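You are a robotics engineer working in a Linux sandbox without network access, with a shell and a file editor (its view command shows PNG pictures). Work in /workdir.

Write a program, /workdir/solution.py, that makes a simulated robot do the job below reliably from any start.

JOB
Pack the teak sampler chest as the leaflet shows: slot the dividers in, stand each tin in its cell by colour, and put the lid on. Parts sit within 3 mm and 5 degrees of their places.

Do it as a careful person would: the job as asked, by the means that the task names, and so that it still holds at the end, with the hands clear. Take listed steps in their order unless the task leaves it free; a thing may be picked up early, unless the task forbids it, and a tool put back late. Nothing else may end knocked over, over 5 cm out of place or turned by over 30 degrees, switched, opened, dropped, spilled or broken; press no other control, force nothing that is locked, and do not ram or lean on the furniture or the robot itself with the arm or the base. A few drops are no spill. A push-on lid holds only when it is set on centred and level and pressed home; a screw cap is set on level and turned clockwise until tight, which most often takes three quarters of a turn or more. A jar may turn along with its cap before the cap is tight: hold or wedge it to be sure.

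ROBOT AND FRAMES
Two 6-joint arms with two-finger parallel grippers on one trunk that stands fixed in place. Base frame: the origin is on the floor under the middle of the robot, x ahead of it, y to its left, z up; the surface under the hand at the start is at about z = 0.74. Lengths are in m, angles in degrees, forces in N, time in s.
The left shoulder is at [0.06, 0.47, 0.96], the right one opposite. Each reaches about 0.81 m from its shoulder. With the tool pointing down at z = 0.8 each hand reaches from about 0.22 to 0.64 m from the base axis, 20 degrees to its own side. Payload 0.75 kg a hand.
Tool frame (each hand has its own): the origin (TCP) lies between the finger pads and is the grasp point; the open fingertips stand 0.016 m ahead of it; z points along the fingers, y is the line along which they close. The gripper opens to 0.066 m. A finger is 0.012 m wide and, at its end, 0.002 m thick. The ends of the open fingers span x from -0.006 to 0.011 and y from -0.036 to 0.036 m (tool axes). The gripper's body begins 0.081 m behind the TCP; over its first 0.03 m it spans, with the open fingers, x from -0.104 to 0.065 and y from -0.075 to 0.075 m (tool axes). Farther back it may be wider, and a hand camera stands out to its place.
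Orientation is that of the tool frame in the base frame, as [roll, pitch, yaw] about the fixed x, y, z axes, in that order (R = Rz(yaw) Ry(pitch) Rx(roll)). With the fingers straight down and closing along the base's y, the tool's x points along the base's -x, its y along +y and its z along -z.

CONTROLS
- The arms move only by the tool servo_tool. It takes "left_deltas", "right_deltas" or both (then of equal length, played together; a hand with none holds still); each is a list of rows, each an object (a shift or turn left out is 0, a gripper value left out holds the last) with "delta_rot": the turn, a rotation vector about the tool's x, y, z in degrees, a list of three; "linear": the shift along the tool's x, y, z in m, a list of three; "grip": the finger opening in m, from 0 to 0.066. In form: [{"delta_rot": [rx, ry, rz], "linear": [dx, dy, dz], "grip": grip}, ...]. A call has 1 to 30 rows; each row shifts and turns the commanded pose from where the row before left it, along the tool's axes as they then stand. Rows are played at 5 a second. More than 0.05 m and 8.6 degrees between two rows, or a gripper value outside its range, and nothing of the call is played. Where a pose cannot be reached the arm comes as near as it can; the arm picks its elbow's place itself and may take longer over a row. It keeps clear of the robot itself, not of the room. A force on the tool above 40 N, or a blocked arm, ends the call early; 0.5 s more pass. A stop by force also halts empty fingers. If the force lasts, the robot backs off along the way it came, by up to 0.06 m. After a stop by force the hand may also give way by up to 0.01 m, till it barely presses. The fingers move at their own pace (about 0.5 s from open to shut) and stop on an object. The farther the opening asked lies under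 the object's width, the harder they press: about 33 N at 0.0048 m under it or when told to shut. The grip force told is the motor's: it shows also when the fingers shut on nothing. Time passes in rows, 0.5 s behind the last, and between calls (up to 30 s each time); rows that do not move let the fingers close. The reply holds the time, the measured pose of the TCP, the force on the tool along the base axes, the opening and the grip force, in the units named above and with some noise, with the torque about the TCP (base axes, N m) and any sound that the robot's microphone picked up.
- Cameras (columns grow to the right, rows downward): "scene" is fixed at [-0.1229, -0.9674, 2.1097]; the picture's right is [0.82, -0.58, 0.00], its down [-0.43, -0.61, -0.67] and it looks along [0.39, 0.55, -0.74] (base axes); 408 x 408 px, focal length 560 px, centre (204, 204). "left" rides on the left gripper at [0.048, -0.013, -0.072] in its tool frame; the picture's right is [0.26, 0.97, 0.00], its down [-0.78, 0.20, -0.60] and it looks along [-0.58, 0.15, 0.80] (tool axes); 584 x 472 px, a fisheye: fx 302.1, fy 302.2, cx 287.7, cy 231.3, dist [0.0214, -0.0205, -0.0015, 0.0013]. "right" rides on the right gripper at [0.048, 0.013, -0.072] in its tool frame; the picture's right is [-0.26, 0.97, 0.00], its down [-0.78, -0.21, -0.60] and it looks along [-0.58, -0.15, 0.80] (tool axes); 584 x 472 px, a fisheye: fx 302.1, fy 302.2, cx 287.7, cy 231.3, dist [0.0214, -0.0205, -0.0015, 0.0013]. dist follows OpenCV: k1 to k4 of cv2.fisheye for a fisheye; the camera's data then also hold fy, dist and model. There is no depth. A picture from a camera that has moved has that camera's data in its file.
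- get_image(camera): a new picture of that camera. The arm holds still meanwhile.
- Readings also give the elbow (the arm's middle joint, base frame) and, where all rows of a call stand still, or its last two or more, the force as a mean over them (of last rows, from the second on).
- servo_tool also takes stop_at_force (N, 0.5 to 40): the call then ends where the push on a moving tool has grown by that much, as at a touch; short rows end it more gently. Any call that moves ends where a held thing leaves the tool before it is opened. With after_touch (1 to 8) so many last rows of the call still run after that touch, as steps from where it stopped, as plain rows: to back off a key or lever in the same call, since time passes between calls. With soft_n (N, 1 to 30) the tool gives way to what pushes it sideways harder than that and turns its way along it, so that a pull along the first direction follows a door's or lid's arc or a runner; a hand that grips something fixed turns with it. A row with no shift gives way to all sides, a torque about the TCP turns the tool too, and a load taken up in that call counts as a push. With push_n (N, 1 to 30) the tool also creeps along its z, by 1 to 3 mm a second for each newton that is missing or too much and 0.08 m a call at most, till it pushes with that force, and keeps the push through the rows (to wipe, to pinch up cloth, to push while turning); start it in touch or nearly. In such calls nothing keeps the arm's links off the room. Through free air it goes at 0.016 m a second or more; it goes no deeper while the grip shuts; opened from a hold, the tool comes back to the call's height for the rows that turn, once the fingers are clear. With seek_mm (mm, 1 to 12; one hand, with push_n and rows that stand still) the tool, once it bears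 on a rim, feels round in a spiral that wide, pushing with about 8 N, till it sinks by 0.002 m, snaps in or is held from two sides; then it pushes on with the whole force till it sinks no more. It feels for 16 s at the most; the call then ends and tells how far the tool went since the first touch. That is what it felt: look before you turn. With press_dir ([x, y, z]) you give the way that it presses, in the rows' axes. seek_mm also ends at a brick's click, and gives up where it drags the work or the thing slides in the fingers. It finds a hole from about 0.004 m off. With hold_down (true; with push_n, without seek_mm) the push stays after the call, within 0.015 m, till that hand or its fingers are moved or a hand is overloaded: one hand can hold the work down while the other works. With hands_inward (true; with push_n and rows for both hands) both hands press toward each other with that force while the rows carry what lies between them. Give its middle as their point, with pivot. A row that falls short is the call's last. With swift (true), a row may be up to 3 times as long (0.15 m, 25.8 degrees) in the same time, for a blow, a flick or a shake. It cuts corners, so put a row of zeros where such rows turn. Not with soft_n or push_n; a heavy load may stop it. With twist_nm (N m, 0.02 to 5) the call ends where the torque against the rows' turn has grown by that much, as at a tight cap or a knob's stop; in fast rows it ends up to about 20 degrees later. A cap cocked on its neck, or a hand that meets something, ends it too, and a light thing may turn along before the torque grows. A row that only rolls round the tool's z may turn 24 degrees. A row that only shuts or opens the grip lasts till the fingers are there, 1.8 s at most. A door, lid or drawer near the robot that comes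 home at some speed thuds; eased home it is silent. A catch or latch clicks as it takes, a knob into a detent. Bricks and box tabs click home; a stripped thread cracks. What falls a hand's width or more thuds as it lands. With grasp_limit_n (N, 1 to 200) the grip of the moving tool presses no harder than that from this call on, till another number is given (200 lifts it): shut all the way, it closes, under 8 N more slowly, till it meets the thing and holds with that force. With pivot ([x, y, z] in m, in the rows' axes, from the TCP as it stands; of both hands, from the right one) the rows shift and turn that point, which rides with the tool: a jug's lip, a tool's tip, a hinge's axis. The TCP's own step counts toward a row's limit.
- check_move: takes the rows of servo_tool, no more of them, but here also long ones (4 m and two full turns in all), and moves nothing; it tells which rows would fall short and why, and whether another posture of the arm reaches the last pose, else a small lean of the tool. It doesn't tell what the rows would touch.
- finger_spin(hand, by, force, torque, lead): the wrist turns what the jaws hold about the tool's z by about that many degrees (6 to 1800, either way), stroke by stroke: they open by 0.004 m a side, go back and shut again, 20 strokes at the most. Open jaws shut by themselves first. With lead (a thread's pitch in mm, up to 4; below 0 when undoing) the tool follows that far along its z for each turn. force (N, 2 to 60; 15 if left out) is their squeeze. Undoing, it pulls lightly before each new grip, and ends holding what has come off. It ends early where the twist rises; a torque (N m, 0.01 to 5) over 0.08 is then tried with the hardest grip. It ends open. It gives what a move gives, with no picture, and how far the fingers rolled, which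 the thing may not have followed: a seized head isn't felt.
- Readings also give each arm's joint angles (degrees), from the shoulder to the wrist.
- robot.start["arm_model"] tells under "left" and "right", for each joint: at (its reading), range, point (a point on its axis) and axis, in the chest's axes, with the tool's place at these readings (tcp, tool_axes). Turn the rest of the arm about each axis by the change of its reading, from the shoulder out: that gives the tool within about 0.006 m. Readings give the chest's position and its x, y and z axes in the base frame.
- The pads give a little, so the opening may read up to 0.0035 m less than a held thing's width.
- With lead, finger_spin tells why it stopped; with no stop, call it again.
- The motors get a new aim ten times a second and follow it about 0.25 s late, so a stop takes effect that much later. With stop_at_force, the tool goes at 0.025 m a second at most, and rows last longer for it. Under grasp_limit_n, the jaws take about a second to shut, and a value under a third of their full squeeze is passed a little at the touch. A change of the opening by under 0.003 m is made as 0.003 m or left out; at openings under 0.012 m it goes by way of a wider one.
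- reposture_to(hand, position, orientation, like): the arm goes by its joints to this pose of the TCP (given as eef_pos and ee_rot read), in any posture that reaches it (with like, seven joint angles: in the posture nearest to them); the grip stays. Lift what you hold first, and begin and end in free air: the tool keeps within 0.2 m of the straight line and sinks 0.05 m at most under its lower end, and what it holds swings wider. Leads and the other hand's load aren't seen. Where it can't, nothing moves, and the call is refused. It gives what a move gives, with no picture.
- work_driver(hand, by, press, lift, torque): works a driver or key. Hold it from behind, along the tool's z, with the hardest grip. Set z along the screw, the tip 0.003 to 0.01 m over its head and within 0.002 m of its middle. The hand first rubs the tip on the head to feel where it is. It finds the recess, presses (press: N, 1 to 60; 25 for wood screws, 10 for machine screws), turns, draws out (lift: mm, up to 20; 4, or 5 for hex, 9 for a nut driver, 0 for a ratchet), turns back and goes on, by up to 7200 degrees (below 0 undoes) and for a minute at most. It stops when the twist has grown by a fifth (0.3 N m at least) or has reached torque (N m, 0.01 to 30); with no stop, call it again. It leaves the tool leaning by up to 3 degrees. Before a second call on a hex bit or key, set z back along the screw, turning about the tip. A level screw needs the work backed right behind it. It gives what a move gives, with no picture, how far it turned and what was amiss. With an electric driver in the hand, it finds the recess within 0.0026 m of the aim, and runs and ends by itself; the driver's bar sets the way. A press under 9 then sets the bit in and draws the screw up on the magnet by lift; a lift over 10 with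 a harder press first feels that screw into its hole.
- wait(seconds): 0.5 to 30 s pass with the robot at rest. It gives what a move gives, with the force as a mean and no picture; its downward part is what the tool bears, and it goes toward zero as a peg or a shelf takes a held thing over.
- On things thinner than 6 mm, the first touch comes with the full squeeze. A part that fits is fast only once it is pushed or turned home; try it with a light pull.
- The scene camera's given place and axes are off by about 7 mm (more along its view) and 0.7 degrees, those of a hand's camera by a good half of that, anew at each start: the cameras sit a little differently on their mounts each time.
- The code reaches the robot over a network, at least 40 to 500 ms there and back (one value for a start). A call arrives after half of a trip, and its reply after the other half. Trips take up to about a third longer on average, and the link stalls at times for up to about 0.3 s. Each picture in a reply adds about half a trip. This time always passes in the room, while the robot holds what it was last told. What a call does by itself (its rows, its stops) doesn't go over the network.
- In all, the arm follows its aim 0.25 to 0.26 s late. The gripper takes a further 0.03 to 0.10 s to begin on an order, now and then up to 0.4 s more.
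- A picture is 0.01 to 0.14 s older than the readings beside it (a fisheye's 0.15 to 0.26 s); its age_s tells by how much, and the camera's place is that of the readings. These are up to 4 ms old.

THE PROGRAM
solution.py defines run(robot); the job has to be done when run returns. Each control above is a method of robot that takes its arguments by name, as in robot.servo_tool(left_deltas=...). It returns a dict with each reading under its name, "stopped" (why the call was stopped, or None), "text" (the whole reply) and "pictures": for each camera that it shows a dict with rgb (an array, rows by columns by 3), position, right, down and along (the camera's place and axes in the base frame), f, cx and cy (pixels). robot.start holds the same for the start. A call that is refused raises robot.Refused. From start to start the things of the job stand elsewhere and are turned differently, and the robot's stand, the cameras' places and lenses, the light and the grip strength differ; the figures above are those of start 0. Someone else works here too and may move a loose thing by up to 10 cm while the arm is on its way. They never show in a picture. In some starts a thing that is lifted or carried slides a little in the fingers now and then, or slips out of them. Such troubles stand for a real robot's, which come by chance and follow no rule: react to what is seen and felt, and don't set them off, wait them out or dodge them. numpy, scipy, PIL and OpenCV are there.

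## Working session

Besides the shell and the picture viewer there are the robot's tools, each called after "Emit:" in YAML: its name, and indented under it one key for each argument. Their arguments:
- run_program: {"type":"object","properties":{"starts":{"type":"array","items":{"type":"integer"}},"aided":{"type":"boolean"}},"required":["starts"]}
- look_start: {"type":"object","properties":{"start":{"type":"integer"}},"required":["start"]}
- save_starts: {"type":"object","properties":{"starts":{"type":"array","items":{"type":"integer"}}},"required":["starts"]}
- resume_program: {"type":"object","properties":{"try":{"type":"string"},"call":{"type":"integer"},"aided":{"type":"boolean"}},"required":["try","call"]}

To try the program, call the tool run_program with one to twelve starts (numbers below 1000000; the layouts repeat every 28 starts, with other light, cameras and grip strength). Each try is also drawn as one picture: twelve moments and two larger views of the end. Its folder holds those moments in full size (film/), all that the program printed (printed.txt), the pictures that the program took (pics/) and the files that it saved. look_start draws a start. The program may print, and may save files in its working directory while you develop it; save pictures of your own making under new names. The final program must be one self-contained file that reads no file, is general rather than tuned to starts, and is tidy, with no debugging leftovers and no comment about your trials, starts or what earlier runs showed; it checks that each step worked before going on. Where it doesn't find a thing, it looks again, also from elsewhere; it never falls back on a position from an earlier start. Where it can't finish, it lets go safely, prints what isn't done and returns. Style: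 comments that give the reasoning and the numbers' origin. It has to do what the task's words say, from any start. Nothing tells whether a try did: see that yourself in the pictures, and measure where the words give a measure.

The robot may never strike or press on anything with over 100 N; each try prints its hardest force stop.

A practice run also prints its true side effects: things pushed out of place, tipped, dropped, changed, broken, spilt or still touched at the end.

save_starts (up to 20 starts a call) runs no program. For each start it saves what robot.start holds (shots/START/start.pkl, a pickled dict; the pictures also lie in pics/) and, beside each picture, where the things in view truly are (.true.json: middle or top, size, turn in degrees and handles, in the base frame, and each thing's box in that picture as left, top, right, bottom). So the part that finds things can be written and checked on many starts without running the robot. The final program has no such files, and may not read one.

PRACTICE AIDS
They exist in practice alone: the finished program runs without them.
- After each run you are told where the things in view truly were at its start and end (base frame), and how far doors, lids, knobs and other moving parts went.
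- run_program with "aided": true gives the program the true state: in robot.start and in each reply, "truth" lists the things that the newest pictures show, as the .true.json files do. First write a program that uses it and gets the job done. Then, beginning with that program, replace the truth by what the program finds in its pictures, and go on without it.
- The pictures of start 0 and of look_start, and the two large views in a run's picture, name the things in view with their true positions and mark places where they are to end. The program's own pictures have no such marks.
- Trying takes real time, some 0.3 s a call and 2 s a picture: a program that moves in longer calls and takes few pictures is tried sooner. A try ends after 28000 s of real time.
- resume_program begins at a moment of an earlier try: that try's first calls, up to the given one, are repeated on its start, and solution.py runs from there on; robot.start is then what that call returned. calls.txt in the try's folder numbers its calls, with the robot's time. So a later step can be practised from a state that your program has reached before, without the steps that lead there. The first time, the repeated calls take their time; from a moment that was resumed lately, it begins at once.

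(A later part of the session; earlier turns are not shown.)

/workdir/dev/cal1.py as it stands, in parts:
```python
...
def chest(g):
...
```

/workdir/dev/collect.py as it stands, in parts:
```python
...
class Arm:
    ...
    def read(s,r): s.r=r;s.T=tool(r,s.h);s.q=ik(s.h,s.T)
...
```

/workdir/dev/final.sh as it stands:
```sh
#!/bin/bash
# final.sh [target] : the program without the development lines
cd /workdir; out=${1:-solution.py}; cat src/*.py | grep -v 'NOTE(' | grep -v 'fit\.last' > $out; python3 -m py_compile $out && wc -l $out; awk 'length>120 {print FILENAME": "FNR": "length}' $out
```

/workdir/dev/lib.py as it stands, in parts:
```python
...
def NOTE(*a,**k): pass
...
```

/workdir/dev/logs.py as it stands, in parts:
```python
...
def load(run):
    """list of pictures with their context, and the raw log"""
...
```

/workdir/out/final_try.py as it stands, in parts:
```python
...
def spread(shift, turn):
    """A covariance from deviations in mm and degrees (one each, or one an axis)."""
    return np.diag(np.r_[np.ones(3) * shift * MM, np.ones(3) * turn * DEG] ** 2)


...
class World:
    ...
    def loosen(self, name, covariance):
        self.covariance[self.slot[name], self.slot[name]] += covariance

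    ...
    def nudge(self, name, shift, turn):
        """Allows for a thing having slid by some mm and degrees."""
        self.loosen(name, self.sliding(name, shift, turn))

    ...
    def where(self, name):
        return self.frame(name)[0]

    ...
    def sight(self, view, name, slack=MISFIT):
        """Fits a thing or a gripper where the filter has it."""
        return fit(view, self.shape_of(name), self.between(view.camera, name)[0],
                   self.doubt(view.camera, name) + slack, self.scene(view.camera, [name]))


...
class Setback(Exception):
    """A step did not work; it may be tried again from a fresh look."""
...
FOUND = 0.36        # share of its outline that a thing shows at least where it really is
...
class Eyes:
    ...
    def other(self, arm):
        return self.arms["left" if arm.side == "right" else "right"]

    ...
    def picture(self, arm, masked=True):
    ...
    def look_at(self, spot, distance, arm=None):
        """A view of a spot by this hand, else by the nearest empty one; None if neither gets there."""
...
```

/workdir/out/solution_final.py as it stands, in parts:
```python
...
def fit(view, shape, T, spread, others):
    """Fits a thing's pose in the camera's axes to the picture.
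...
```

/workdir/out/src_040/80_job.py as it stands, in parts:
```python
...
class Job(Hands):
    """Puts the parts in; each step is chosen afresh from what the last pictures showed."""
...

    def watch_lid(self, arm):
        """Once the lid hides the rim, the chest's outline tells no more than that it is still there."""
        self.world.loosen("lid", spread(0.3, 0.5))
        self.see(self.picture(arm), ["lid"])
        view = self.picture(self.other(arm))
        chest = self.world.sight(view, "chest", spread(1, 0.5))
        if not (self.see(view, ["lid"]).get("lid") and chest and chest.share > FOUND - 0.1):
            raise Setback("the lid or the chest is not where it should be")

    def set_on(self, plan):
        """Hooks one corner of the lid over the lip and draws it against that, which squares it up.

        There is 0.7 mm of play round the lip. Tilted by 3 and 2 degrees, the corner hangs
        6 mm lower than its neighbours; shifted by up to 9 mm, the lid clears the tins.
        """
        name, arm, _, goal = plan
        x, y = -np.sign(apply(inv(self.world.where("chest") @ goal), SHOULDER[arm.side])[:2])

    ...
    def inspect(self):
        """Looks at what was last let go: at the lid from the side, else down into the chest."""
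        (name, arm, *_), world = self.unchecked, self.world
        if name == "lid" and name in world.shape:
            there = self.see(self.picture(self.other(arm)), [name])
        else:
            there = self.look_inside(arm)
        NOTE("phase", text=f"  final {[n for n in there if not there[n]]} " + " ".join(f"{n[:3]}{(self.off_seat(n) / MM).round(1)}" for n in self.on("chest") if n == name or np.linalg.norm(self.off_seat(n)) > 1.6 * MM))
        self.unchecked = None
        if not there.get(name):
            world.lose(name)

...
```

Emit:
run_program:
  starts: [215,221]
  aided: true

```text
start 215: the program ran to its end; ended at 634 s after 504 calls; force stops 0; side effects: none; picture: runs/041_start215/film.png
truly, at the start (base frame, m): teak chest middle [0.587, -0.032, 0.764], turned -84.0 degrees; long divider middle [0.577, 0.171, 0.76], turned 1.0 degrees; short divider middle [0.576, 0.211, 0.76], turned 1.0 degrees; short divider middle [0.578, 0.131, 0.76], turned 1.0 degrees; ginger tin middle [0.593, -0.277, 0.773], turned -47.0 degrees; smoked tin middle [0.527, -0.367, 0.773], turned -81.0 degrees; rosella tin middle [0.58, -0.2, 0.773], turned -64.0 degrees; oolong tin middle [0.514, -0.29, 0.773], turned -98.0 degrees; jasmine tin middle [0.606, -0.354, 0.773], turned -30.0 degrees; pandan tin middle [0.502, -0.213, 0.773], turned -115.0 degrees; teak lid middle [0.573, 0.312, 0.775], turned 1.0 degrees
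truly, at the end (base frame, m): teak chest middle [0.31, -0.004, 0.764], turned -90.0 degrees; teak lid middle [0.31, -0.005, 0.811], turned -90.0 degrees; tin tray middle [0.554, -0.283, 0.746], turned -81.0 degrees; green t-shirt middle [0.517, 0.552, 0.777], its own corners (two of the hem, then the upper outer ends) [[0.507, 0.469, 0.742], [0.489, 0.559, 0.742], [0.618, 0.569, 0.741], [0.442, 0.495, 0.741]], the middle of its top edge [0.586, 0.64, 0.747], 17% lying open; woodwork tray middle [0.575, 0.246, 0.747], turned -89.0 degrees
The chest is packed and closed; the tins were measured within 1.5 mm of their places.

start 221: the program ran to its end; ended at 747 s after 511 calls; force stops 0; side effects: none; picture: runs/041_start221/film.png
truly, at the start (base frame, m): teak chest middle [0.554, 0.019, 0.764], turned 180.0 degrees; long divider middle [0.548, 0.245, 0.76], turned 17.0 degrees; short divider middle [0.537, 0.283, 0.76], turned 17.0 degrees; short divider middle [0.56, 0.207, 0.76], turned 17.0 degrees; ginger tin middle [0.584, -0.252, 0.773], turned -44.0 degrees; smoked tin middle [0.522, -0.345, 0.773], turned -78.0 degrees; rosella tin middle [0.568, -0.175, 0.773], turned -61.0 degrees; oolong tin middle [0.506, -0.268, 0.773], turned -95.0 degrees; jasmine tin middle [0.601, -0.328, 0.773], turned -27.0 degrees; pandan tin middle [0.49, -0.192, 0.773], turned -112.0 degrees; teak lid middle [0.507, 0.38, 0.775], turned 17.0 degrees
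truly, at the end (base frame, m): teak chest middle [0.317, 0.005, 0.764], turned 91.0 degrees; teak lid middle [0.317, 0.005, 0.811], turned -89.0 degrees; woodwork tray middle [0.525, 0.319, 0.747], turned -73.0 degrees; tin tray middle [0.545, -0.26, 0.746], turned -78.0 degrees; green t-shirt middle [0.517, 0.602, 0.777], its own corners (two of the hem, then the upper outer ends) [[0.507, 0.519, 0.742], [0.489, 0.609, 0.742], [0.618, 0.619, 0.741], [0.442, 0.545, 0.741]], the middle of its top edge [0.586, 0.69, 0.747], 17% lying open
The chest is packed and closed; the tins were measured within 1.0 mm of their places.
```

```bash
cd /workdir && cp out/solution_final.py solution.py; python3 dev/story.py '041_*' | grep -n "SETBACK\|==\|put down\|search\|STOPPED" | cut -c1-200; cat > dev/lidshare.py <<'EOF'
import sys,glob,pickle,numpy as np
for pat in sys.argv[1:]:
  for d in sorted(glob.glob(f'/workdir/runs/{pat}')):
    cam=None;out=[];on=False
    for n,kw,r in pickle.load(open(d+'/log.pkl','rb')):
        if n=='get_image': cam=kw['camera']
        if n!='note': continue
        if kw['name']=='phase' and kw['text']=='carry lid': on=True;out.append('|')
        if on and kw['name']=='see' and kw['thing']=='lid':
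            s=kw['sighting']; out.append(f"{cam[0]}{s['share']:.2f}/{s['points']}" if s else cam[0]+'-')
    print(d.split('/')[-1][4:],' '.join(out[-9:]))
EOF
python3 dev/lidshare.py '041_*' '026_*' '025_*'
```

```text
1:== 041_start215
2:6 search chest
21:82 SETBACK the first short divider or a neighbour is not where it was thought to be
37:180 search yellow tin
44:187 SETBACK the yellow tin or a neighbour is not where it was thought to be
104:== 041_start221
105:6 search chest
125:93 SETBACK the first short divider or a neighbour is not where it was thought to be
141:185 search yellow tin
203:461 search lid
start215 l0.94/227 r0.78/129 l0.94/227 r0.61/62 l0.93/229 r0.59/56 l0.93/230 r0.54/56 r0.42/87
start221 r0.85/224 l0.81/135 r0.91/224 l0.67/67 r0.92/223 l0.65/59 r0.82/221 l0.60/59 l0.56/84
start83 l0.90/213 r0.62/70 l0.87/214 r0.62/69 l0.89/212 r0.55/65 l0.90/212 r0.60/65 r0.58/86
start84 l0.89/234 r0.78/156 l0.90/235 r0.58/76 l0.91/234 r0.60/66 l0.91/234 r0.56/67 r0.51/95
start85 l0.90/211 r0.86/141 l0.92/209 r0.80/72 l0.92/209 r0.78/66 l0.93/208 r0.79/62 r0.69/90
start86 l0.89/213 r0.78/133 l0.89/213 r0.59/66 l0.92/215 r0.51/60 l0.91/215 r0.51/59 r0.55/81
start87 l0.90/208 r0.84/142 l0.89/210 r0.60/67 l0.90/208 r0.65/63 l0.88/213 r0.63/61 r0.47/91
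start88 l0.92/230 r0.85/131 l0.91/230 r0.69/61 l0.90/234 r0.59/54 l0.90/233 r0.68/56 r0.69/76
start89 l0.88/205 r0.87/144 l0.89/207 r0.67/76 l0.88/206 r0.63/69 l0.89/210 r0.55/70 r0.63/86
start90 l0.93/209 r0.71/69 l0.93/210 r0.69/70 l0.90/210 r0.72/66 l0.90/209 r0.67/64 r0.64/84
start91 l0.94/212 r0.82/134 l0.95/211 r0.70/68 l0.93/212 r0.61/64 l0.94/212 r0.57/64 r0.56/86
start92 l0.89/207 r0.44/68 l0.90/203 r0.52/67 l0.92/204 r0.42/63 l0.91/208 r0.47/61 r0.43/81
start93 l0.92/208 r0.76/139 l0.93/207 r0.61/70 l0.94/206 r0.52/63 l0.94/206 r0.63/61 r0.58/84
start94 l0.94/225 r0.87/128 l0.94/224 r0.74/67 l0.92/227 r0.76/58 l0.93/227 r0.66/58 r0.67/85
start71 l0.91/208 r0.67/67 l0.89/207 r0.70/63 l0.87/208 r0.60/61 l0.89/208 r0.64/62 r0.58/89
start72 l0.92/228 r0.88/128 l0.91/229 r0.74/64 l0.92/229 r0.64/61 l0.92/223 r0.72/60 r0.63/87
start73 l0.90/208 r0.78/127 l0.90/214 r0.61/61 l0.92/211 r0.55/56 l0.94/209 r0.51/57 r0.46/80
start74 l0.93/221 r0.73/130 l0.93/220 r0.68/66 l0.93/221 r0.62/60 l0.92/222 r0.57/59 r0.59/83
start75 l0.91/229 r0.83/148 l0.92/229 r0.71/71 l0.91/228 r0.59/63 l0.90/227 r0.50/64 r0.59/93
start76 l0.84/217 r0.82/135 l0.84/220 r0.80/67 l0.89/218 r0.72/58 l0.89/217 r0.72/58 r0.70/78
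start77 l0.92/209 r0.54/65 l0.93/210 r0.53/66 l0.92/212 r0.53/57 l0.92/211 r0.49/59 r0.58/82
start78 l0.88/209 r0.79/146 l0.88/210 r0.48/73 l0.88/208 r0.48/65 l0.89/210 r0.46/65 r0.42/84
start79 l0.92/204 r0.53/68 l0.92/205 r0.57/64 l0.91/204 r0.56/56 l0.91/206 r0.51/58 r0.54/78
start80 l0.91/203 r0.70/125 l0.91/204 r0.50/62 l0.90/203 r0.48/55 l0.90/204 r0.55/55 r0.39/80
start81 l0.89/201 r0.73/146 l0.90/201 r0.64/72 l0.88/202 r0.66/65 l0.89/200 r0.52/64 r0.55/86
start82 l0.83/226 r0.87/145 l0.86/225 r0.50/71 l0.85/228 r0.47/63 l0.86/225 r0.45/63 r0.44/89
```

```bash
cd /workdir && python3 - <<'EOF'
p='src/80_job.py'; s=open(p).read()
old=s[s.index('    def watch_lid(self, arm):'):s.index('    def set_on(self, plan):')]
print(old)
new='''    def watch_lid(self, arm):
        """Once the lid hides the rim, the chest's outline tells no more than that it is still there.

        Seen from the side, both show little outline, and the lid's top may be lost in glare.
        """
        self.world.loosen("lid", spread(0.3, 0.5))
        self.see(self.picture(arm), ["lid"])
        view = self.picture(self.other(arm))
        self.see(view, ["lid"])
        sightings = [self.world.sight(view, name, spread(1, 0.5)) for name in ("chest", "lid")]
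        if not all(sighting and sighting.share > FOUND - 0.1 for sighting in sightings):
            raise Setback("the lid or the chest is not where it should be")

'''
s=s.replace(old,new)
old='''        """Looks at what was last let go: at the lid from the side, else down into the chest."""
'''
new='''        """Looks at what was last let go: at the lid from the side, and from above if that fails, else into the chest."""
'''
assert old in s
s=s.replace(old,'''        """Looks at what was last let go: down into the chest, or at the lid from the side and, in doubt, from above."""
''')
old='''            there = self.see(self.picture(self.other(arm)), [name])
        else:
'''
new='''            there = self.see(self.picture(self.other(arm)), [name])
            if not there.get(name) and (view := self.look_at(world.where(name)[:2, 3], 0.22, arm)):
                world.nudge("chest", 3, 2)
                there = self.see(view, [name])
        else:
'''
assert s.count(old)==1
s=s.replace(old,new)
open(p,'w').write(s)
EOF
sed -n '/def inspect/,/def adopt/p' src/80_job.py; dev/final.sh out/final_try.py
cat > out/force_second_look.py <<'EOF'


# Test only: the side look at the released lid is made to fail, so that the look from above is exercised.
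_inspect, _see = Job.inspect, Job.see
def inspect(self):
    self.blind = self.unchecked.name == "lid"
    return _inspect(self)
def see(self, view, names):
    if getattr(self, "blind", False):
        self.blind = False
        return {"lid": False}
    return _see(self, view, names)
Job.inspect, Job.see = inspect, see
EOF
dev/build.sh out/force_second_look.py
```

```text
    def watch_lid(self, arm):
        """Once the lid hides the rim, the chest's outline tells no more than that it is still there."""
        self.world.loosen("lid", spread(0.3, 0.5))
        self.see(self.picture(arm), ["lid"])
        view = self.picture(self.other(arm))
        chest = self.world.sight(view, "chest", spread(1, 0.5))
        if not (self.see(view, ["lid"]).get("lid") and chest and chest.share > FOUND - 0.1):
            raise Setback("the lid or the chest is not where it should be")


    def inspect(self):
        """Looks at what was last let go: down into the chest, or at the lid from the side and, in doubt, from above."""
        (name, arm, *_), world = self.unchecked, self.world
        if name == "lid" and name in world.shape:
            there = self.see(self.picture(self.other(arm)), [name])
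            if not there.get(name) and (view := self.look_at(world.where(name)[:2, 3], 0.22, arm)):
                world.nudge("chest", 3, 2)
                there = self.see(view, [name])
        else:
            there = self.look_inside(arm)
        NOTE("phase", text=f"  final {[n for n in there if not there[n]]} " + " ".join(f"{n[:3]}{(self.off_seat(n) / MM).round(1)}" for n in self.on("chest") if n == name or np.linalg.norm(self.off_seat(n)) > 1.6 * MM))
        self.unchecked = None
        if not there.get(name):
            world.lose(name)

    def adopt(self, name):
1908 out/final_try.py
1987 solution.py
```

Emit:
run_program:
  starts: [215,221,80,92]
  aided: true

```text
start 215: the program ran to its end; ended at 639 s after 510 calls; force stops 0; side effects: none; picture: runs/042_start215/film.png
truly, at the start (base frame, m): teak chest middle [0.587, -0.032, 0.764], turned -84.0 degrees; long divider middle [0.577, 0.171, 0.76], turned 1.0 degrees; short divider middle [0.576, 0.211, 0.76], turned 1.0 degrees; short divider middle [0.578, 0.131, 0.76], turned 1.0 degrees; ginger tin middle [0.593, -0.277, 0.773], turned -47.0 degrees; smoked tin middle [0.527, -0.367, 0.773], turned -81.0 degrees; rosella tin middle [0.58, -0.2, 0.773], turned -64.0 degrees; oolong tin middle [0.514, -0.29, 0.773], turned -98.0 degrees; jasmine tin middle [0.606, -0.354, 0.773], turned -30.0 degrees; pandan tin middle [0.502, -0.213, 0.773], turned -115.0 degrees; teak lid middle [0.573, 0.312, 0.775], turned 1.0 degrees
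truly, at the end (base frame, m): teak chest middle [0.313, -0.007, 0.764], turned -90.0 degrees; teak lid middle [0.313, -0.008, 0.811], turned -90.0 degrees; tin tray middle [0.554, -0.283, 0.746], turned -81.0 degrees; green t-shirt middle [0.517, 0.552, 0.777], its own corners (two of the hem, then the upper outer ends) [[0.507, 0.469, 0.742], [0.489, 0.559, 0.742], [0.618, 0.569, 0.741], [0.442, 0.495, 0.741]], the middle of its top edge [0.586, 0.64, 0.747], 17% lying open; woodwork tray middle [0.575, 0.246, 0.747], turned -88.0 degrees
The chest is packed and closed; the tins were measured within 1.5 mm of their places.

start 221: the program ran to its end; ended at 643 s after 433 calls; force stops 0; side effects: none; picture: runs/042_start221/film.png
truly, at the start (base frame, m): teak chest middle [0.554, 0.019, 0.764], turned 180.0 degrees; long divider middle [0.548, 0.245, 0.76], turned 17.0 degrees; short divider middle [0.537, 0.283, 0.76], turned 17.0 degrees; short divider middle [0.56, 0.207, 0.76], turned 17.0 degrees; ginger tin middle [0.584, -0.252, 0.773], turned -44.0 degrees; smoked tin middle [0.522, -0.345, 0.773], turned -78.0 degrees; rosella tin middle [0.568, -0.175, 0.773], turned -61.0 degrees; oolong tin middle [0.506, -0.268, 0.773], turned -95.0 degrees; jasmine tin middle [0.601, -0.328, 0.773], turned -27.0 degrees; pandan tin middle [0.49, -0.192, 0.773], turned -112.0 degrees; teak lid middle [0.507, 0.38, 0.775], turned 17.0 degrees
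truly, at the end (base frame, m): teak chest middle [0.317, 0.007, 0.764], turned 91.0 degrees; teak lid middle [0.318, 0.006, 0.811], turned -89.0 degrees; woodwork tray middle [0.525, 0.319, 0.747], turned -73.0 degrees; tin tray middle [0.545, -0.26, 0.746], turned -78.0 degrees; green t-shirt middle [0.517, 0.602, 0.777], its own corners (two of the hem, then the upper outer ends) [[0.507, 0.519, 0.742], [0.489, 0.609, 0.742], [0.618, 0.619, 0.741], [0.442, 0.545, 0.741]], the middle of its top edge [0.586, 0.69, 0.747], 17% lying open
The chest is packed and closed; the tins were measured within 1.4 mm of their places.

start 80: the program ran to its end; ended at 618 s after 501 calls; force stops 0; side effects: none; picture: runs/042_start80/film.png
truly, at the start (base frame, m): teak chest middle [0.582, 0.032, 0.764], turned -141.0 degrees; long divider middle [0.542, 0.231, 0.76], turned -1.0 degrees; short divider middle [0.542, 0.271, 0.76], turned -1.0 degrees; short divider middle [0.541, 0.191, 0.76], turned -1.0 degrees; ginger tin middle [0.6, -0.249, 0.773], turned -47.0 degrees; smoked tin middle [0.534, -0.339, 0.773], turned -81.0 degrees; rosella tin middle [0.587, -0.172, 0.773], turned -64.0 degrees; oolong tin middle [0.521, -0.262, 0.773], turned -98.0 degrees; jasmine tin middle [0.613, -0.326, 0.773], turned -30.0 degrees; pandan tin middle [0.508, -0.185, 0.773], turned -115.0 degrees; teak lid middle [0.543, 0.372, 0.775], turned -1.0 degrees; woodwork tray middle [0.543, 0.306, 0.747], turned -91.0 degrees; tin tray middle [0.56, -0.255, 0.746], turned -81.0 degrees
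truly, at the end (base frame, m): teak chest middle [0.306, -0.006, 0.764], turned -90.0 degrees; teak lid middle [0.307, -0.006, 0.811], turned -90.0 degrees; woodwork tray middle [0.543, 0.308, 0.747], turned -91.0 degrees; tin tray middle [0.56, -0.256, 0.746], turned -81.0 degrees; green t-shirt middle [0.517, 0.603, 0.777], its own corners (two of the hem, then the upper outer ends) [[0.507, 0.519, 0.742], [0.489, 0.61, 0.742], [0.618, 0.619, 0.741], [0.442, 0.545, 0.741]], the middle of its top edge [0.586, 0.691, 0.747], 17% lying open
The chest is packed and closed; the tins were measured within 1.5 mm of their places.

start 92: the program ran to its end; ended at 747 s after 458 calls; force stops 0; side effects: none; picture: runs/042_start92/film.png
truly, at the start (base frame, m): teak chest middle [0.58, 0.066, 0.764], turned -174.0 degrees; long divider middle [0.585, 0.237, 0.76], turned 1.0 degrees; short divider middle [0.585, 0.277, 0.76], turned 1.0 degrees; short divider middle [0.586, 0.197, 0.76], turned 1.0 degrees; ginger tin middle [0.587, -0.205, 0.773], turned -53.0 degrees; smoked tin middle [0.511, -0.286, 0.773], turned -87.0 degrees; rosella tin middle [0.584, -0.127, 0.773], turned -70.0 degrees; oolong tin middle [0.507, -0.208, 0.773], turned -104.0 degrees; jasmine tin middle [0.591, -0.283, 0.773], turned -36.0 degrees; pandan tin middle [0.504, -0.13, 0.773], turned -121.0 degrees; teak lid middle [0.583, 0.378, 0.775], turned 1.0 degrees; green t-shirt middle [0.517, 0.602, 0.777], its own corners (two of the hem, then the upper outer ends) [[0.507, 0.519, 0.742], [0.489, 0.609, 0.742], [0.618, 0.619, 0.741], [0.442, 0.545, 0.741]], the middle of its top edge [0.586, 0.69, 0.747], 17% lying open
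truly, at the end (base frame, m): teak chest middle [0.32, 0.0, 0.764], turned 89.0 degrees; teak lid middle [0.321, 0.0, 0.811], turned -91.0 degrees; tin tray middle [0.547, -0.207, 0.746], turned -87.0 degrees; woodwork tray middle [0.584, 0.31, 0.747], turned -89.0 degrees; green t-shirt middle [0.517, 0.602, 0.777], its own corners (two of the hem, then the upper outer ends) [[0.507, 0.519, 0.742], [0.489, 0.609, 0.742], [0.618, 0.619, 0.741], [0.442, 0.545, 0.741]], the middle of its top edge [0.586, 0.69, 0.747], 17% lying open
The chest is packed and closed; the tins were measured within 1.2 mm of their places.
```

```bash
cd /workdir; python3 dev/lidshare.py '042_*'; for s in 215 221 80 92; do python3 dev/story.py "042_start$s" | tail -3 | cut -c1-160; done; dev/final.sh && python3 dev/lint.py; diff out/solution_final.py solution.py; grep -c "NOTE\|fit.last\|truth\|blind" solution.py
```

```text
start215 l0.93/227 r0.76/128 l0.93/228 r0.50/63 l0.94/227 r0.37/56 l0.94/227 r0.63/55 l0.83/279
start221 l0.94/218 r0.66/127 l0.95/217 r0.39/65 l0.94/216 r0.40/55 l0.94/216 r0.35/55 l0.88/279
start80 l0.72/197 r0.86/126 l0.93/197 r0.64/60 l0.78/198 r0.59/55 l0.90/201 r0.56/56 l0.77/266
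start92 l0.86/206 r0.42/69 l0.89/206 r0.53/67 l0.91/206 r0.46/61 l0.91/207 r0.47/63 l0.82/265
497   down 0.6 [-0.8 -2.   0.1]
501   pressed 0.5 [-0.9 -2.   0. ]
509   final [] lid[-0.2 -0.2 -0.3] whi[ 1.4 -0.2  0.8]
420   down 1.0 [1.2 1.3 0.1]
424   pressed 0.4 [ 1.1  1.2 -0.3]
432   final [] lid[ 0.1  0.2 -0.2]
488   down 0.8 [-1.8 -1.1  0.1]
492   pressed 0.8 [-1.9 -1.1  0. ]
500   final [] whi[1.4 0.2 0.7] lid[-0.2 -0.1 -0.1]
445   down 0.9 [1.2 1.7 0.4]
449   pressed 3.2 [1.8 2.  2.1]
457   final [] lid[0.2 0.2 0.4]
1908 solution.py
unused def run
26 cv2.setNumThreads(1)    # the room's clock runs by processor time, and threads would add to it
504     # The first stage tries many guesses within three deviations; two more refine the best one.
737     """A step did not work; it may be tried again from a fresh look."""
881 # The parts, in the leaflet's order. The chest's x runs along it and its brass
1706c1706,1709
<         """Once the lid hides the rim, the chest's outline tells no more than that it is still there."""
---
>         """Once the lid hides the rim, the chest's outline tells no more than that it is still there.
> 
>         Seen from the side, both show little outline, and the lid's top may be lost in glare.
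>         """
1710,1711c1713,1715
<         chest = self.world.sight(view, "chest", spread(1, 0.5))
<         if not (self.see(view, ["lid"]).get("lid") and chest and chest.share > FOUND - 0.1):
---
>         self.see(view, ["lid"])
>         sightings = [self.world.sight(view, name, spread(1, 0.5)) for name in ("chest", "lid")]
>         if not all(sighting and sighting.share > FOUND - 0.1 for sighting in sightings):
1819c1823
<         """Looks at what was last let go: at the lid from the side, else down into the chest."""
---
>         """Looks at what was last let go: down into the chest, or at the lid from the side and, in doubt, from above."""
1822a1827,1829
>             if not there.get(name) and (view := self.look_at(world.where(name)[:2, 3], 0.22, arm)):
>                 world.nudge("chest", 3, 2)
>                 there = self.see(view, [name])
0
```

Emit:
run_program:
  starts: [224,225,226,227,228,229,230,231,232,233,234,235]

```text
start 224: the program ran to its end; ended at 719 s after 439 calls; force stops 0; side effects: none; picture: runs/043_start224/film.png
truly, at the start (base frame, m): teak chest middle [0.548, -0.022, 0.764], turned 7.0 degrees; long divider middle [0.587, 0.192, 0.76], turned 1.0 degrees; short divider middle [0.586, 0.232, 0.76], turned 1.0 degrees; short divider middle [0.588, 0.152, 0.76], turned 1.0 degrees; ginger tin middle [0.592, -0.311, 0.773], turned -50.0 degrees; smoked tin middle [0.52, -0.397, 0.773], turned -84.0 degrees; rosella tin middle [0.584, -0.233, 0.773], turned -67.0 degrees; oolong tin middle [0.512, -0.319, 0.773], turned -101.0 degrees; jasmine tin middle [0.6, -0.388, 0.773], turned -33.0 degrees; pandan tin middle [0.504, -0.242, 0.773], turned -118.0 degrees; teak lid middle [0.584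, 0.333, 0.775], turned 1.0 degrees; green t-shirt middle [0.517, 0.553, 0.777], its own corners (two of the hem, then the upper outer ends) [[0.507, 0.469, 0.742], [0.489, 0.56, 0.742], [0.618, 0.569, 0.741], [0.442, 0.495, 0.741]], the middle of its top edge [0.586, 0.641, 0.747], 17% lying open; tin tray middle [0.552, -0.315, 0.746], turned -84.0 degrees
truly, at the end (base frame, m): teak chest middle [0.314, -0.007, 0.764], turned 91.0 degrees; teak lid middle [0.314, -0.008, 0.811], turned -89.0 degrees; tin tray middle [0.552, -0.315, 0.746], turned -84.0 degrees; green t-shirt middle [0.517, 0.553, 0.777], its own corners (two of the hem, then the upper outer ends) [[0.507, 0.469, 0.742], [0.489, 0.56, 0.742], [0.618, 0.569, 0.741], [0.442, 0.495, 0.741]], the middle of its top edge [0.586, 0.641, 0.747], 17% lying open; woodwork tray middle [0.585, 0.274, 0.747], turned -89.0 degrees
The chest is packed and closed; the tins were measured within 1.7 mm of their places.

start 225: the program ran to its end; ended at 652 s after 419 calls; force stops 0; side effects: none; picture: runs/043_start225/film.png
truly, at the start (base frame, m): teak chest middle [0.55, -0.03, 0.764], turned -89.0 degrees; long divider middle [0.541, 0.156, 0.76], turned -2.0 degrees; short divider middle [0.543, 0.196, 0.76], turned -2.0 degrees; short divider middle [0.54, 0.116, 0.76], turned -2.0 degrees; ginger tin middle [0.596, -0.289, 0.773], turned -55.0 degrees; smoked tin middle [0.518, -0.368, 0.773], turned -89.0 degrees; rosella tin middle [0.594, -0.211, 0.773], turned -72.0 degrees; oolong tin middle [0.516, -0.29, 0.773], turned -106.0 degrees; jasmine tin middle [0.598, -0.366, 0.773], turned -38.0 degrees; pandan tin middle [0.514, -0.212, 0.773], turned -123.0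 degrees; teak lid middle [0.546, 0.297, 0.775], turned -2.0 degrees; tin tray middle [0.556, -0.289, 0.746], turned -89.0 degrees; woodwork tray middle [0.544, 0.231, 0.747], turned -92.0 degrees
truly, at the end (base frame, m): teak chest middle [0.318, -0.007, 0.764], turned -94.0 degrees; teak lid middle [0.319, -0.008, 0.811], turned -94.0 degrees; green t-shirt middle [0.517, 0.502, 0.777], its own corners (two of the hem, then the upper outer ends) [[0.507, 0.419, 0.742], [0.489, 0.509, 0.742], [0.618, 0.519, 0.741], [0.442, 0.445, 0.741]], the middle of its top edge [0.586, 0.59, 0.747], 17% lying open; tin tray middle [0.556, -0.289, 0.746], turned -89.0 degrees; woodwork tray middle [0.544, 0.233, 0.747], turned -92.0 degrees
The chest is packed and closed; the tins were measured within 1.3 mm of their places.

start 226: the program ran to its end; ended at 600 s after 402 calls; force stops 0; side effects: none; picture: runs/043_start226/film.png
truly, at the start (base frame, m): teak chest middle [0.57, 0.0, 0.764], turned 125.0 degrees; long divider middle [0.552, 0.255, 0.76], turned 1.0 degrees; short divider middle [0.551, 0.295, 0.76], turned 1.0 degrees; short divider middle [0.552, 0.215, 0.76], turned 1.0 degrees; ginger tin middle [0.578, -0.267, 0.773], turned -63.0 degrees; smoked tin middle [0.489, -0.336, 0.773], turned -97.0 degrees; rosella tin middle [0.587, -0.19, 0.773], turned -80.0 degrees; oolong tin middle [0.498, -0.258, 0.773], turned -114.0 degrees; jasmine tin middle [0.569, -0.345, 0.773], turned -46.0 degrees; pandan tin middle [0.507, -0.181, 0.773], turned -131.0 degrees; teak lid middle [0.549, 0.396, 0.775], turned 1.0 degrees; tin tray middle [0.538, -0.263, 0.746], turned -97.0 degrees; woodwork tray middle [0.55, 0.33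, 0.747], turned -89.0 degrees
truly, at the end (base frame, m): teak chest middle [0.308, -0.013, 0.764], turned 90.0 degrees; teak lid middle [0.308, -0.014, 0.811], turned -90.0 degrees; woodwork tray middle [0.55, 0.333, 0.747], turned -89.0 degrees; tin tray middle [0.538, -0.263, 0.746], turned -97.0 degrees; green t-shirt middle [0.517, 0.602, 0.777], its own corners (two of the hem, then the upper outer ends) [[0.507, 0.519, 0.742], [0.489, 0.609, 0.742], [0.618, 0.619, 0.741], [0.442, 0.545, 0.741]], the middle of its top edge [0.586, 0.69, 0.747], 17% lying open
The chest is packed and closed; the tins were measured within 1.6 mm of their places.

start 227: the program ran to its end; ended at 576 s after 406 calls; force stops 0; side effects: none; picture: runs/043_start227/film.png
truly, at the start (base frame, m): teak chest middle [0.601, -0.076, 0.764], turned -92.0 degrees; long divider middle [0.564, 0.155, 0.76], turned 6.0 degrees; short divider middle [0.56, 0.194, 0.76], turned 6.0 degrees; short divider middle [0.568, 0.115, 0.76], turned 6.0 degrees; ginger tin middle [0.587, -0.32, 0.773], turned -56.0 degrees; smoked tin middle [0.507, -0.398, 0.773], turned -90.0 degrees; rosella tin middle [0.587, -0.242, 0.773], turned -73.0 degrees; oolong tin middle [0.507, -0.32, 0.773], turned -107.0 degrees; jasmine tin middle [0.587, -0.398, 0.773], turned -39.0 degrees; pandan tin middle [0.507, -0.242, 0.773], turned -124.0 degrees; teak lid middle [0.549, 0.295, 0.775], turned 6.0 degrees; woodwork tray middle [0.556, 0.229, 0.747], turned -84.0 degrees; tin tray middle [0.547, -0.32, 0.746], turned -90.0 degrees
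truly, at the end (base frame, m): teak chest middle [0.316, -0.009, 0.764], turned -91.0 degrees; teak lid middle [0.316, -0.01, 0.811], turned -91.0 degrees; tin tray middle [0.547, -0.32, 0.746], turned -90.0 degrees; green t-shirt middle [0.517, 0.503, 0.777], its own corners (two of the hem, then the upper outer ends) [[0.507, 0.419, 0.742], [0.489, 0.51, 0.742], [0.618, 0.519, 0.741], [0.442, 0.445, 0.741]], the middle of its top edge [0.586, 0.591, 0.747], 17% lying open; woodwork tray middle [0.556, 0.23, 0.747], turned -84.0 degrees
The chest is packed and closed; the tins were measured within 1.7 mm of their places.

start 228: the program ran to its end; ended at 578 s after 417 calls; force stops 0; side effects: none; picture: runs/043_start228/film.png
truly, at the start (base frame, m): teak chest middle [0.599, -0.074, 0.764], turned -106.0 degrees; long divider middle [0.578, 0.147, 0.76], turned -3.0 degrees; short divider middle [0.58, 0.187, 0.76], turned -3.0 degrees; short divider middle [0.576, 0.107, 0.76], turned -3.0 degrees; ginger tin middle [0.594, -0.33, 0.773], turned -48.0 degrees; smoked tin middle [0.526, -0.419, 0.773], turned -82.0 degrees; rosella tin middle [0.583, -0.253, 0.773], turned -65.0 degrees; oolong tin middle [0.515, -0.342, 0.773], turned -99.0 degrees; jasmine tin middle [0.606, -0.407, 0.773], turned -31.0 degrees; pandan tin middle [0.504, -0.265, 0.773], turned -116.0 degrees; teak lid middle [0.586, 0.288, 0.775], turned -3.0 degrees; tin tray middle [0.555, -0.336, 0.746], turned -82.0 degrees
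truly, at the end (base frame, m): teak chest middle [0.316, -0.007, 0.764], turned -90.0 degrees; teak lid middle [0.316, -0.008, 0.811], turned -90.0 degrees; green t-shirt middle [0.517, 0.502, 0.777], its own corners (two of the hem, then the upper outer ends) [[0.507, 0.419, 0.742], [0.489, 0.509, 0.742], [0.618, 0.519, 0.741], [0.442, 0.445, 0.741]], the middle of its top edge [0.586, 0.59, 0.747], 17% lying open; tin tray middle [0.555, -0.336, 0.746], turned -82.0 degrees; woodwork tray middle [0.582, 0.223, 0.747], turned -93.0 degrees
The chest is packed and closed; the tins were measured within 1.6 mm of their places.

start 229: the program ran to its end; ended at 697 s after 493 calls; force stops 0; side effects: none; picture: runs/043_start229/film.png
truly, at the start (base frame, m): teak chest middle [0.495, 0.098, 0.764], turned 9.0 degrees; long divider middle [0.545, 0.288, 0.76], turned 11.0 degrees; short divider middle [0.537, 0.328, 0.76], turned 11.0 degrees; short divider middle [0.552, 0.249, 0.76], turned 11.0 degrees; ginger tin middle [0.585, -0.161, 0.773], turned -55.0 degrees; smoked tin middle [0.507, -0.241, 0.773], turned -89.0 degrees; rosella tin middle [0.583, -0.083, 0.773], turned -72.0 degrees; oolong tin middle [0.505, -0.163, 0.773], turned -106.0 degrees; jasmine tin middle [0.587, -0.239, 0.773], turned -38.0 degrees; pandan tin middle [0.503, -0.085, 0.773], turned -123.0 degrees; teak lid middle [0.518, 0.427, 0.775], turned 11.0 degrees; tin tray middle [0.545, -0.162, 0.746], turned -89.0 degrees; woodwork tray middle [0.53, 0.362, 0.747], turned -79.0 degrees
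truly, at the end (base frame, m): teak chest middle [0.309, -0.005, 0.764], turned -89.0 degrees; teak lid middle [0.308, -0.005, 0.811], turned -89.0 degrees; woodwork tray middle [0.531, 0.36, 0.747], turned -79.0 degrees; tin tray middle [0.545, -0.162, 0.746], turned -89.0 degrees; green t-shirt middle [0.517, 0.652, 0.777], its own corners (two of the hem, then the upper outer ends) [[0.507, 0.569, 0.742], [0.489, 0.659, 0.742], [0.618, 0.669, 0.741], [0.442, 0.595, 0.741]], the middle of its top edge [0.586, 0.74, 0.747], 17% lying open
The chest is packed and closed; the tins were measured within 1.7 mm of their places.

start 230: the program ran to its end; ended at 577 s after 476 calls; force stops 0; side effects: none; picture: runs/043_start230/film.png
truly, at the start (base frame, m): teak chest middle [0.539, 0.076, 0.764], turned 12.0 degrees; long divider middle [0.554, 0.306, 0.76], turned 9.0 degrees; short divider middle [0.547, 0.345, 0.76], turned 9.0 degrees; short divider middle [0.56, 0.266, 0.76], turned 9.0 degrees; ginger tin middle [0.584, -0.18, 0.773], turned -58.0 degrees; smoked tin middle [0.501, -0.255, 0.773], turned -92.0 degrees; rosella tin middle [0.587, -0.102, 0.773], turned -75.0 degrees; oolong tin middle [0.504, -0.177, 0.773], turned -109.0 degrees; jasmine tin middle [0.581, -0.258, 0.773], turned -41.0 degrees; pandan tin middle [0.507, -0.099, 0.773], turned -126.0 degrees; teak lid middle [0.53, 0.445, 0.775], turned 9.0 degrees
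truly, at the end (base frame, m): teak chest middle [0.315, -0.006, 0.764], turned -89.0 degrees; teak lid middle [0.316, -0.007, 0.811], turned -89.0 degrees; woodwork tray middle [0.541, 0.381, 0.747], turned -81.0 degrees; tin tray middle [0.544, -0.179, 0.746], turned -92.0 degrees; green t-shirt middle [0.517, 0.653, 0.777], its own corners (two of the hem, then the upper outer ends) [[0.507, 0.569, 0.742], [0.489, 0.66, 0.742], [0.618, 0.669, 0.741], [0.442, 0.595, 0.741]], the middle of its top edge [0.586, 0.741, 0.747], 17% lying open
The chest is packed and closed; the tins were measured within 1.6 mm of their places.

start 231: the program ran to its end; ended at 544 s after 438 calls; force stops 0; side effects: none; picture: runs/043_start231/film.png
truly, at the start (base frame, m): teak chest middle [0.501, -0.017, 0.764], turned -178.0 degrees; long divider middle [0.54, 0.156, 0.76], turned -3.0 degrees; short divider middle [0.541, 0.196, 0.76], turned -3.0 degrees; short divider middle [0.538, 0.116, 0.76], turned -3.0 degrees; ginger tin middle [0.569, -0.334, 0.773], turned -56.0 degrees; smoked tin middle [0.488, -0.411, 0.773], turned -90.0 degrees; rosella tin middle [0.569, -0.256, 0.773], turned -73.0 degrees; oolong tin middle [0.489, -0.333, 0.773], turned -107.0 degrees; jasmine tin middle [0.568, -0.412, 0.773], turned -39.0 degrees; pandan tin middle [0.489, -0.255, 0.773], turned -124.0 degrees; teak lid middle [0.546, 0.297, 0.775], turned -3.0 degrees; tin tray middle [0.529, -0.333, 0.746], turned -90.0 degrees; woodwork tray middle [0.543, 0.231, 0.747], turned -93.0 degrees
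truly, at the end (base frame, m): teak chest middle [0.319, -0.007, 0.764], turned -91.0 degrees; teak lid middle [0.319, -0.007, 0.811], turned -91.0 degrees; tin tray middle [0.529, -0.333, 0.746], turned -90.0 degrees; green t-shirt middle [0.517, 0.503, 0.777], its own corners (two of the hem, then the upper outer ends) [[0.507, 0.419, 0.742], [0.489, 0.51, 0.742], [0.618, 0.519, 0.741], [0.442, 0.445, 0.741]], the middle of its top edge [0.586, 0.591, 0.747], 17% lying open; woodwork tray middle [0.543, 0.23, 0.747], turned -93.0 degrees
The chest is packed and closed; the tins were measured within 1.8 mm of their places.

start 232: the program ran to its end; ended at 601 s after 423 calls; force stops 0; side effects: none; picture: runs/043_start232/film.png
truly, at the start (base frame, m): teak chest middle [0.58, 0.066, 0.764], turned -174.0 degrees; long divider middle [0.585, 0.237, 0.76], turned 1.0 degrees; short divider middle [0.585, 0.277, 0.76], turned 1.0 degrees; short divider middle [0.586, 0.197, 0.76], turned 1.0 degrees; ginger tin middle [0.587, -0.205, 0.773], turned -53.0 degrees; smoked tin middle [0.511, -0.286, 0.773], turned -87.0 degrees; rosella tin middle [0.584, -0.127, 0.773], turned -70.0 degrees; oolong tin middle [0.507, -0.208, 0.773], turned -104.0 degrees; jasmine tin middle [0.591, -0.283, 0.773], turned -36.0 degrees; pandan tin middle [0.504, -0.13, 0.773], turned -121.0 degrees; teak lid middle [0.583, 0.378, 0.775], turned 1.0 degrees; tin tray middle [0.547, -0.207, 0.746], turned -87.0 degrees
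truly, at the end (base frame, m): teak chest middle [0.322, 0.0, 0.764], turned 90.0 degrees; teak lid middle [0.322, 0.0, 0.811], turned -90.0 degrees; tin tray middle [0.547, -0.207, 0.746], turned -87.0 degrees; woodwork tray middle [0.584, 0.311, 0.747], turned -89.0 degrees; green t-shirt middle [0.517, 0.602, 0.777], its own corners (two of the hem, then the upper outer ends) [[0.507, 0.519, 0.742], [0.489, 0.609, 0.742], [0.618, 0.619, 0.741], [0.442, 0.545, 0.741]], the middle of its top edge [0.586, 0.69, 0.747], 17% lying open
The chest is packed and closed; the tins were measured within 1.7 mm of their places.

start 233: the program ran to its end; ended at 672 s after 440 calls; force stops 0; side effects: none; picture: runs/043_start233/film.png
truly, at the start (base frame, m): teak chest middle [0.524, -0.016, 0.764], turned 22.0 degrees; long divider middle [0.57, 0.207, 0.76], turned 6.0 degrees; short divider middle [0.565, 0.247, 0.76], turned 6.0 degrees; short divider middle [0.574, 0.167, 0.76], turned 6.0 degrees; ginger tin middle [0.582, -0.269, 0.773], turned -46.0 degrees; smoked tin middle [0.517, -0.36, 0.773], turned -80.0 degrees; rosella tin middle [0.569, -0.193, 0.773], turned -63.0 degrees; oolong tin middle [0.504, -0.283, 0.773], turned -97.0 degrees; jasmine tin middle [0.596, -0.346, 0.773], turned -29.0 degrees; pandan tin middle [0.49, -0.206, 0.773], turned -114.0 degrees; teak lid middle [0.555, 0.347, 0.775], turned 6.0 degrees; tin tray middle [0.543, -0.276, 0.746], turned -80.0 degrees; woodwork tray middle [0.562, 0.281, 0.747], turned -84.0 degrees
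truly, at the end (base frame, m): teak chest middle [0.309, -0.012, 0.764], turned 89.0 degrees; teak lid middle [0.31, -0.012, 0.811], turned -91.0 degrees; tin tray middle [0.543, -0.276, 0.746], turned -80.0 degrees; woodwork tray middle [0.561, 0.283, 0.747], turned -84.0 degrees; green t-shirt middle [0.517, 0.552, 0.777], its own corners (two of the hem, then the upper outer ends) [[0.507, 0.469, 0.742], [0.489, 0.559, 0.742], [0.618, 0.569, 0.741], [0.442, 0.495, 0.741]], the middle of its top edge [0.586, 0.64, 0.747], 17% lying open
The chest is packed and closed; the tins were measured within 1.3 mm of their places.

start 234: the program ran to its end; ended at 516 s after 399 calls; force stops 0; side effects: none; picture: runs/043_start234/film.png
truly, at the start (base frame, m): teak chest middle [0.571, -0.045, 0.764], turned -23.0 degrees; long divider middle [0.568, 0.209, 0.76], turned -4.0 degrees; short divider middle [0.571, 0.249, 0.76], turned -4.0 degrees; short divider middle [0.565, 0.169, 0.76], turned -4.0 degrees; ginger tin middle [0.581, -0.315, 0.773], turned -58.0 degrees; smoked tin middle [0.498, -0.39, 0.773], turned -92.0 degrees; rosella tin middle [0.584, -0.237, 0.773], turned -75.0 degrees; oolong tin middle [0.501, -0.312, 0.773], turned -109.0 degrees; jasmine tin middle [0.578, -0.393, 0.773], turned -41.0 degrees; pandan tin middle [0.504, -0.234, 0.773], turned -126.0 degrees; teak lid middle [0.578, 0.349, 0.775], turned -4.0 degrees; tin tray middle [0.541, -0.313, 0.746], turned -92.0 degrees; woodwork tray middle [0.573, 0.284, 0.747], turned -94.0 degrees
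truly, at the end (base frame, m): teak chest middle [0.309, -0.004, 0.764], turned -89.0 degrees; teak lid middle [0.31, -0.005, 0.811], turned -89.0 degrees; tin tray middle [0.541, -0.313, 0.746], turned -92.0 degrees; woodwork tray middle [0.573, 0.286, 0.747], turned -94.0 degrees; green t-shirt middle [0.517, 0.553, 0.777], its own corners (two of the hem, then the upper outer ends) [[0.507, 0.469, 0.742], [0.489, 0.56, 0.742], [0.618, 0.569, 0.741], [0.442, 0.495, 0.741]], the middle of its top edge [0.586, 0.641, 0.747], 17% lying open
The chest is packed and closed; the tins were measured within 1.5 mm of their places.

start 235: the program ran to its end; ended at 536 s after 400 calls; force stops 0; side effects: none; picture: runs/043_start235/film.png
truly, at the start (base frame, m): teak chest middle [0.568, -0.091, 0.764], turned 1.0 degrees; long divider middle [0.536, 0.125, 0.76], turned 8.0 degrees; short divider middle [0.531, 0.165, 0.76], turned 8.0 degrees; short divider middle [0.541, 0.085, 0.76], turned 8.0 degrees; ginger tin middle [0.602, -0.343, 0.773], turned -47.0 degrees; smoked tin middle [0.536, -0.433, 0.773], turned -81.0 degrees; rosella tin middle [0.589, -0.266, 0.773], turned -64.0 degrees; oolong tin middle [0.523, -0.356, 0.773], turned -98.0 degrees; jasmine tin middle [0.614, -0.42, 0.773], turned -30.0 degrees; pandan tin middle [0.51, -0.279, 0.773], turned -115.0 degrees; teak lid middle [0.517, 0.265, 0.775], turned 8.0 degrees; woodwork tray middle [0.526, 0.199, 0.747], turned -82.0 degrees
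truly, at the end (base frame, m): teak chest middle [0.314, -0.002, 0.764], turned 90.0 degrees; teak lid middle [0.314, -0.003, 0.811], turned -90.0 degrees; green t-shirt middle [0.517, 0.502, 0.777], its own corners (two of the hem, then the upper outer ends) [[0.507, 0.419, 0.742], [0.489, 0.509, 0.742], [0.618, 0.519, 0.741], [0.442, 0.445, 0.741]], the middle of its top edge [0.586, 0.59, 0.747], 17% lying open; woodwork tray middle [0.525, 0.204, 0.747], turned -83.0 degrees; tin tray middle [0.562, -0.349, 0.746], turned -81.0 degrees
The chest is packed and closed; the tins were measured within 1.3 mm of their places.
```

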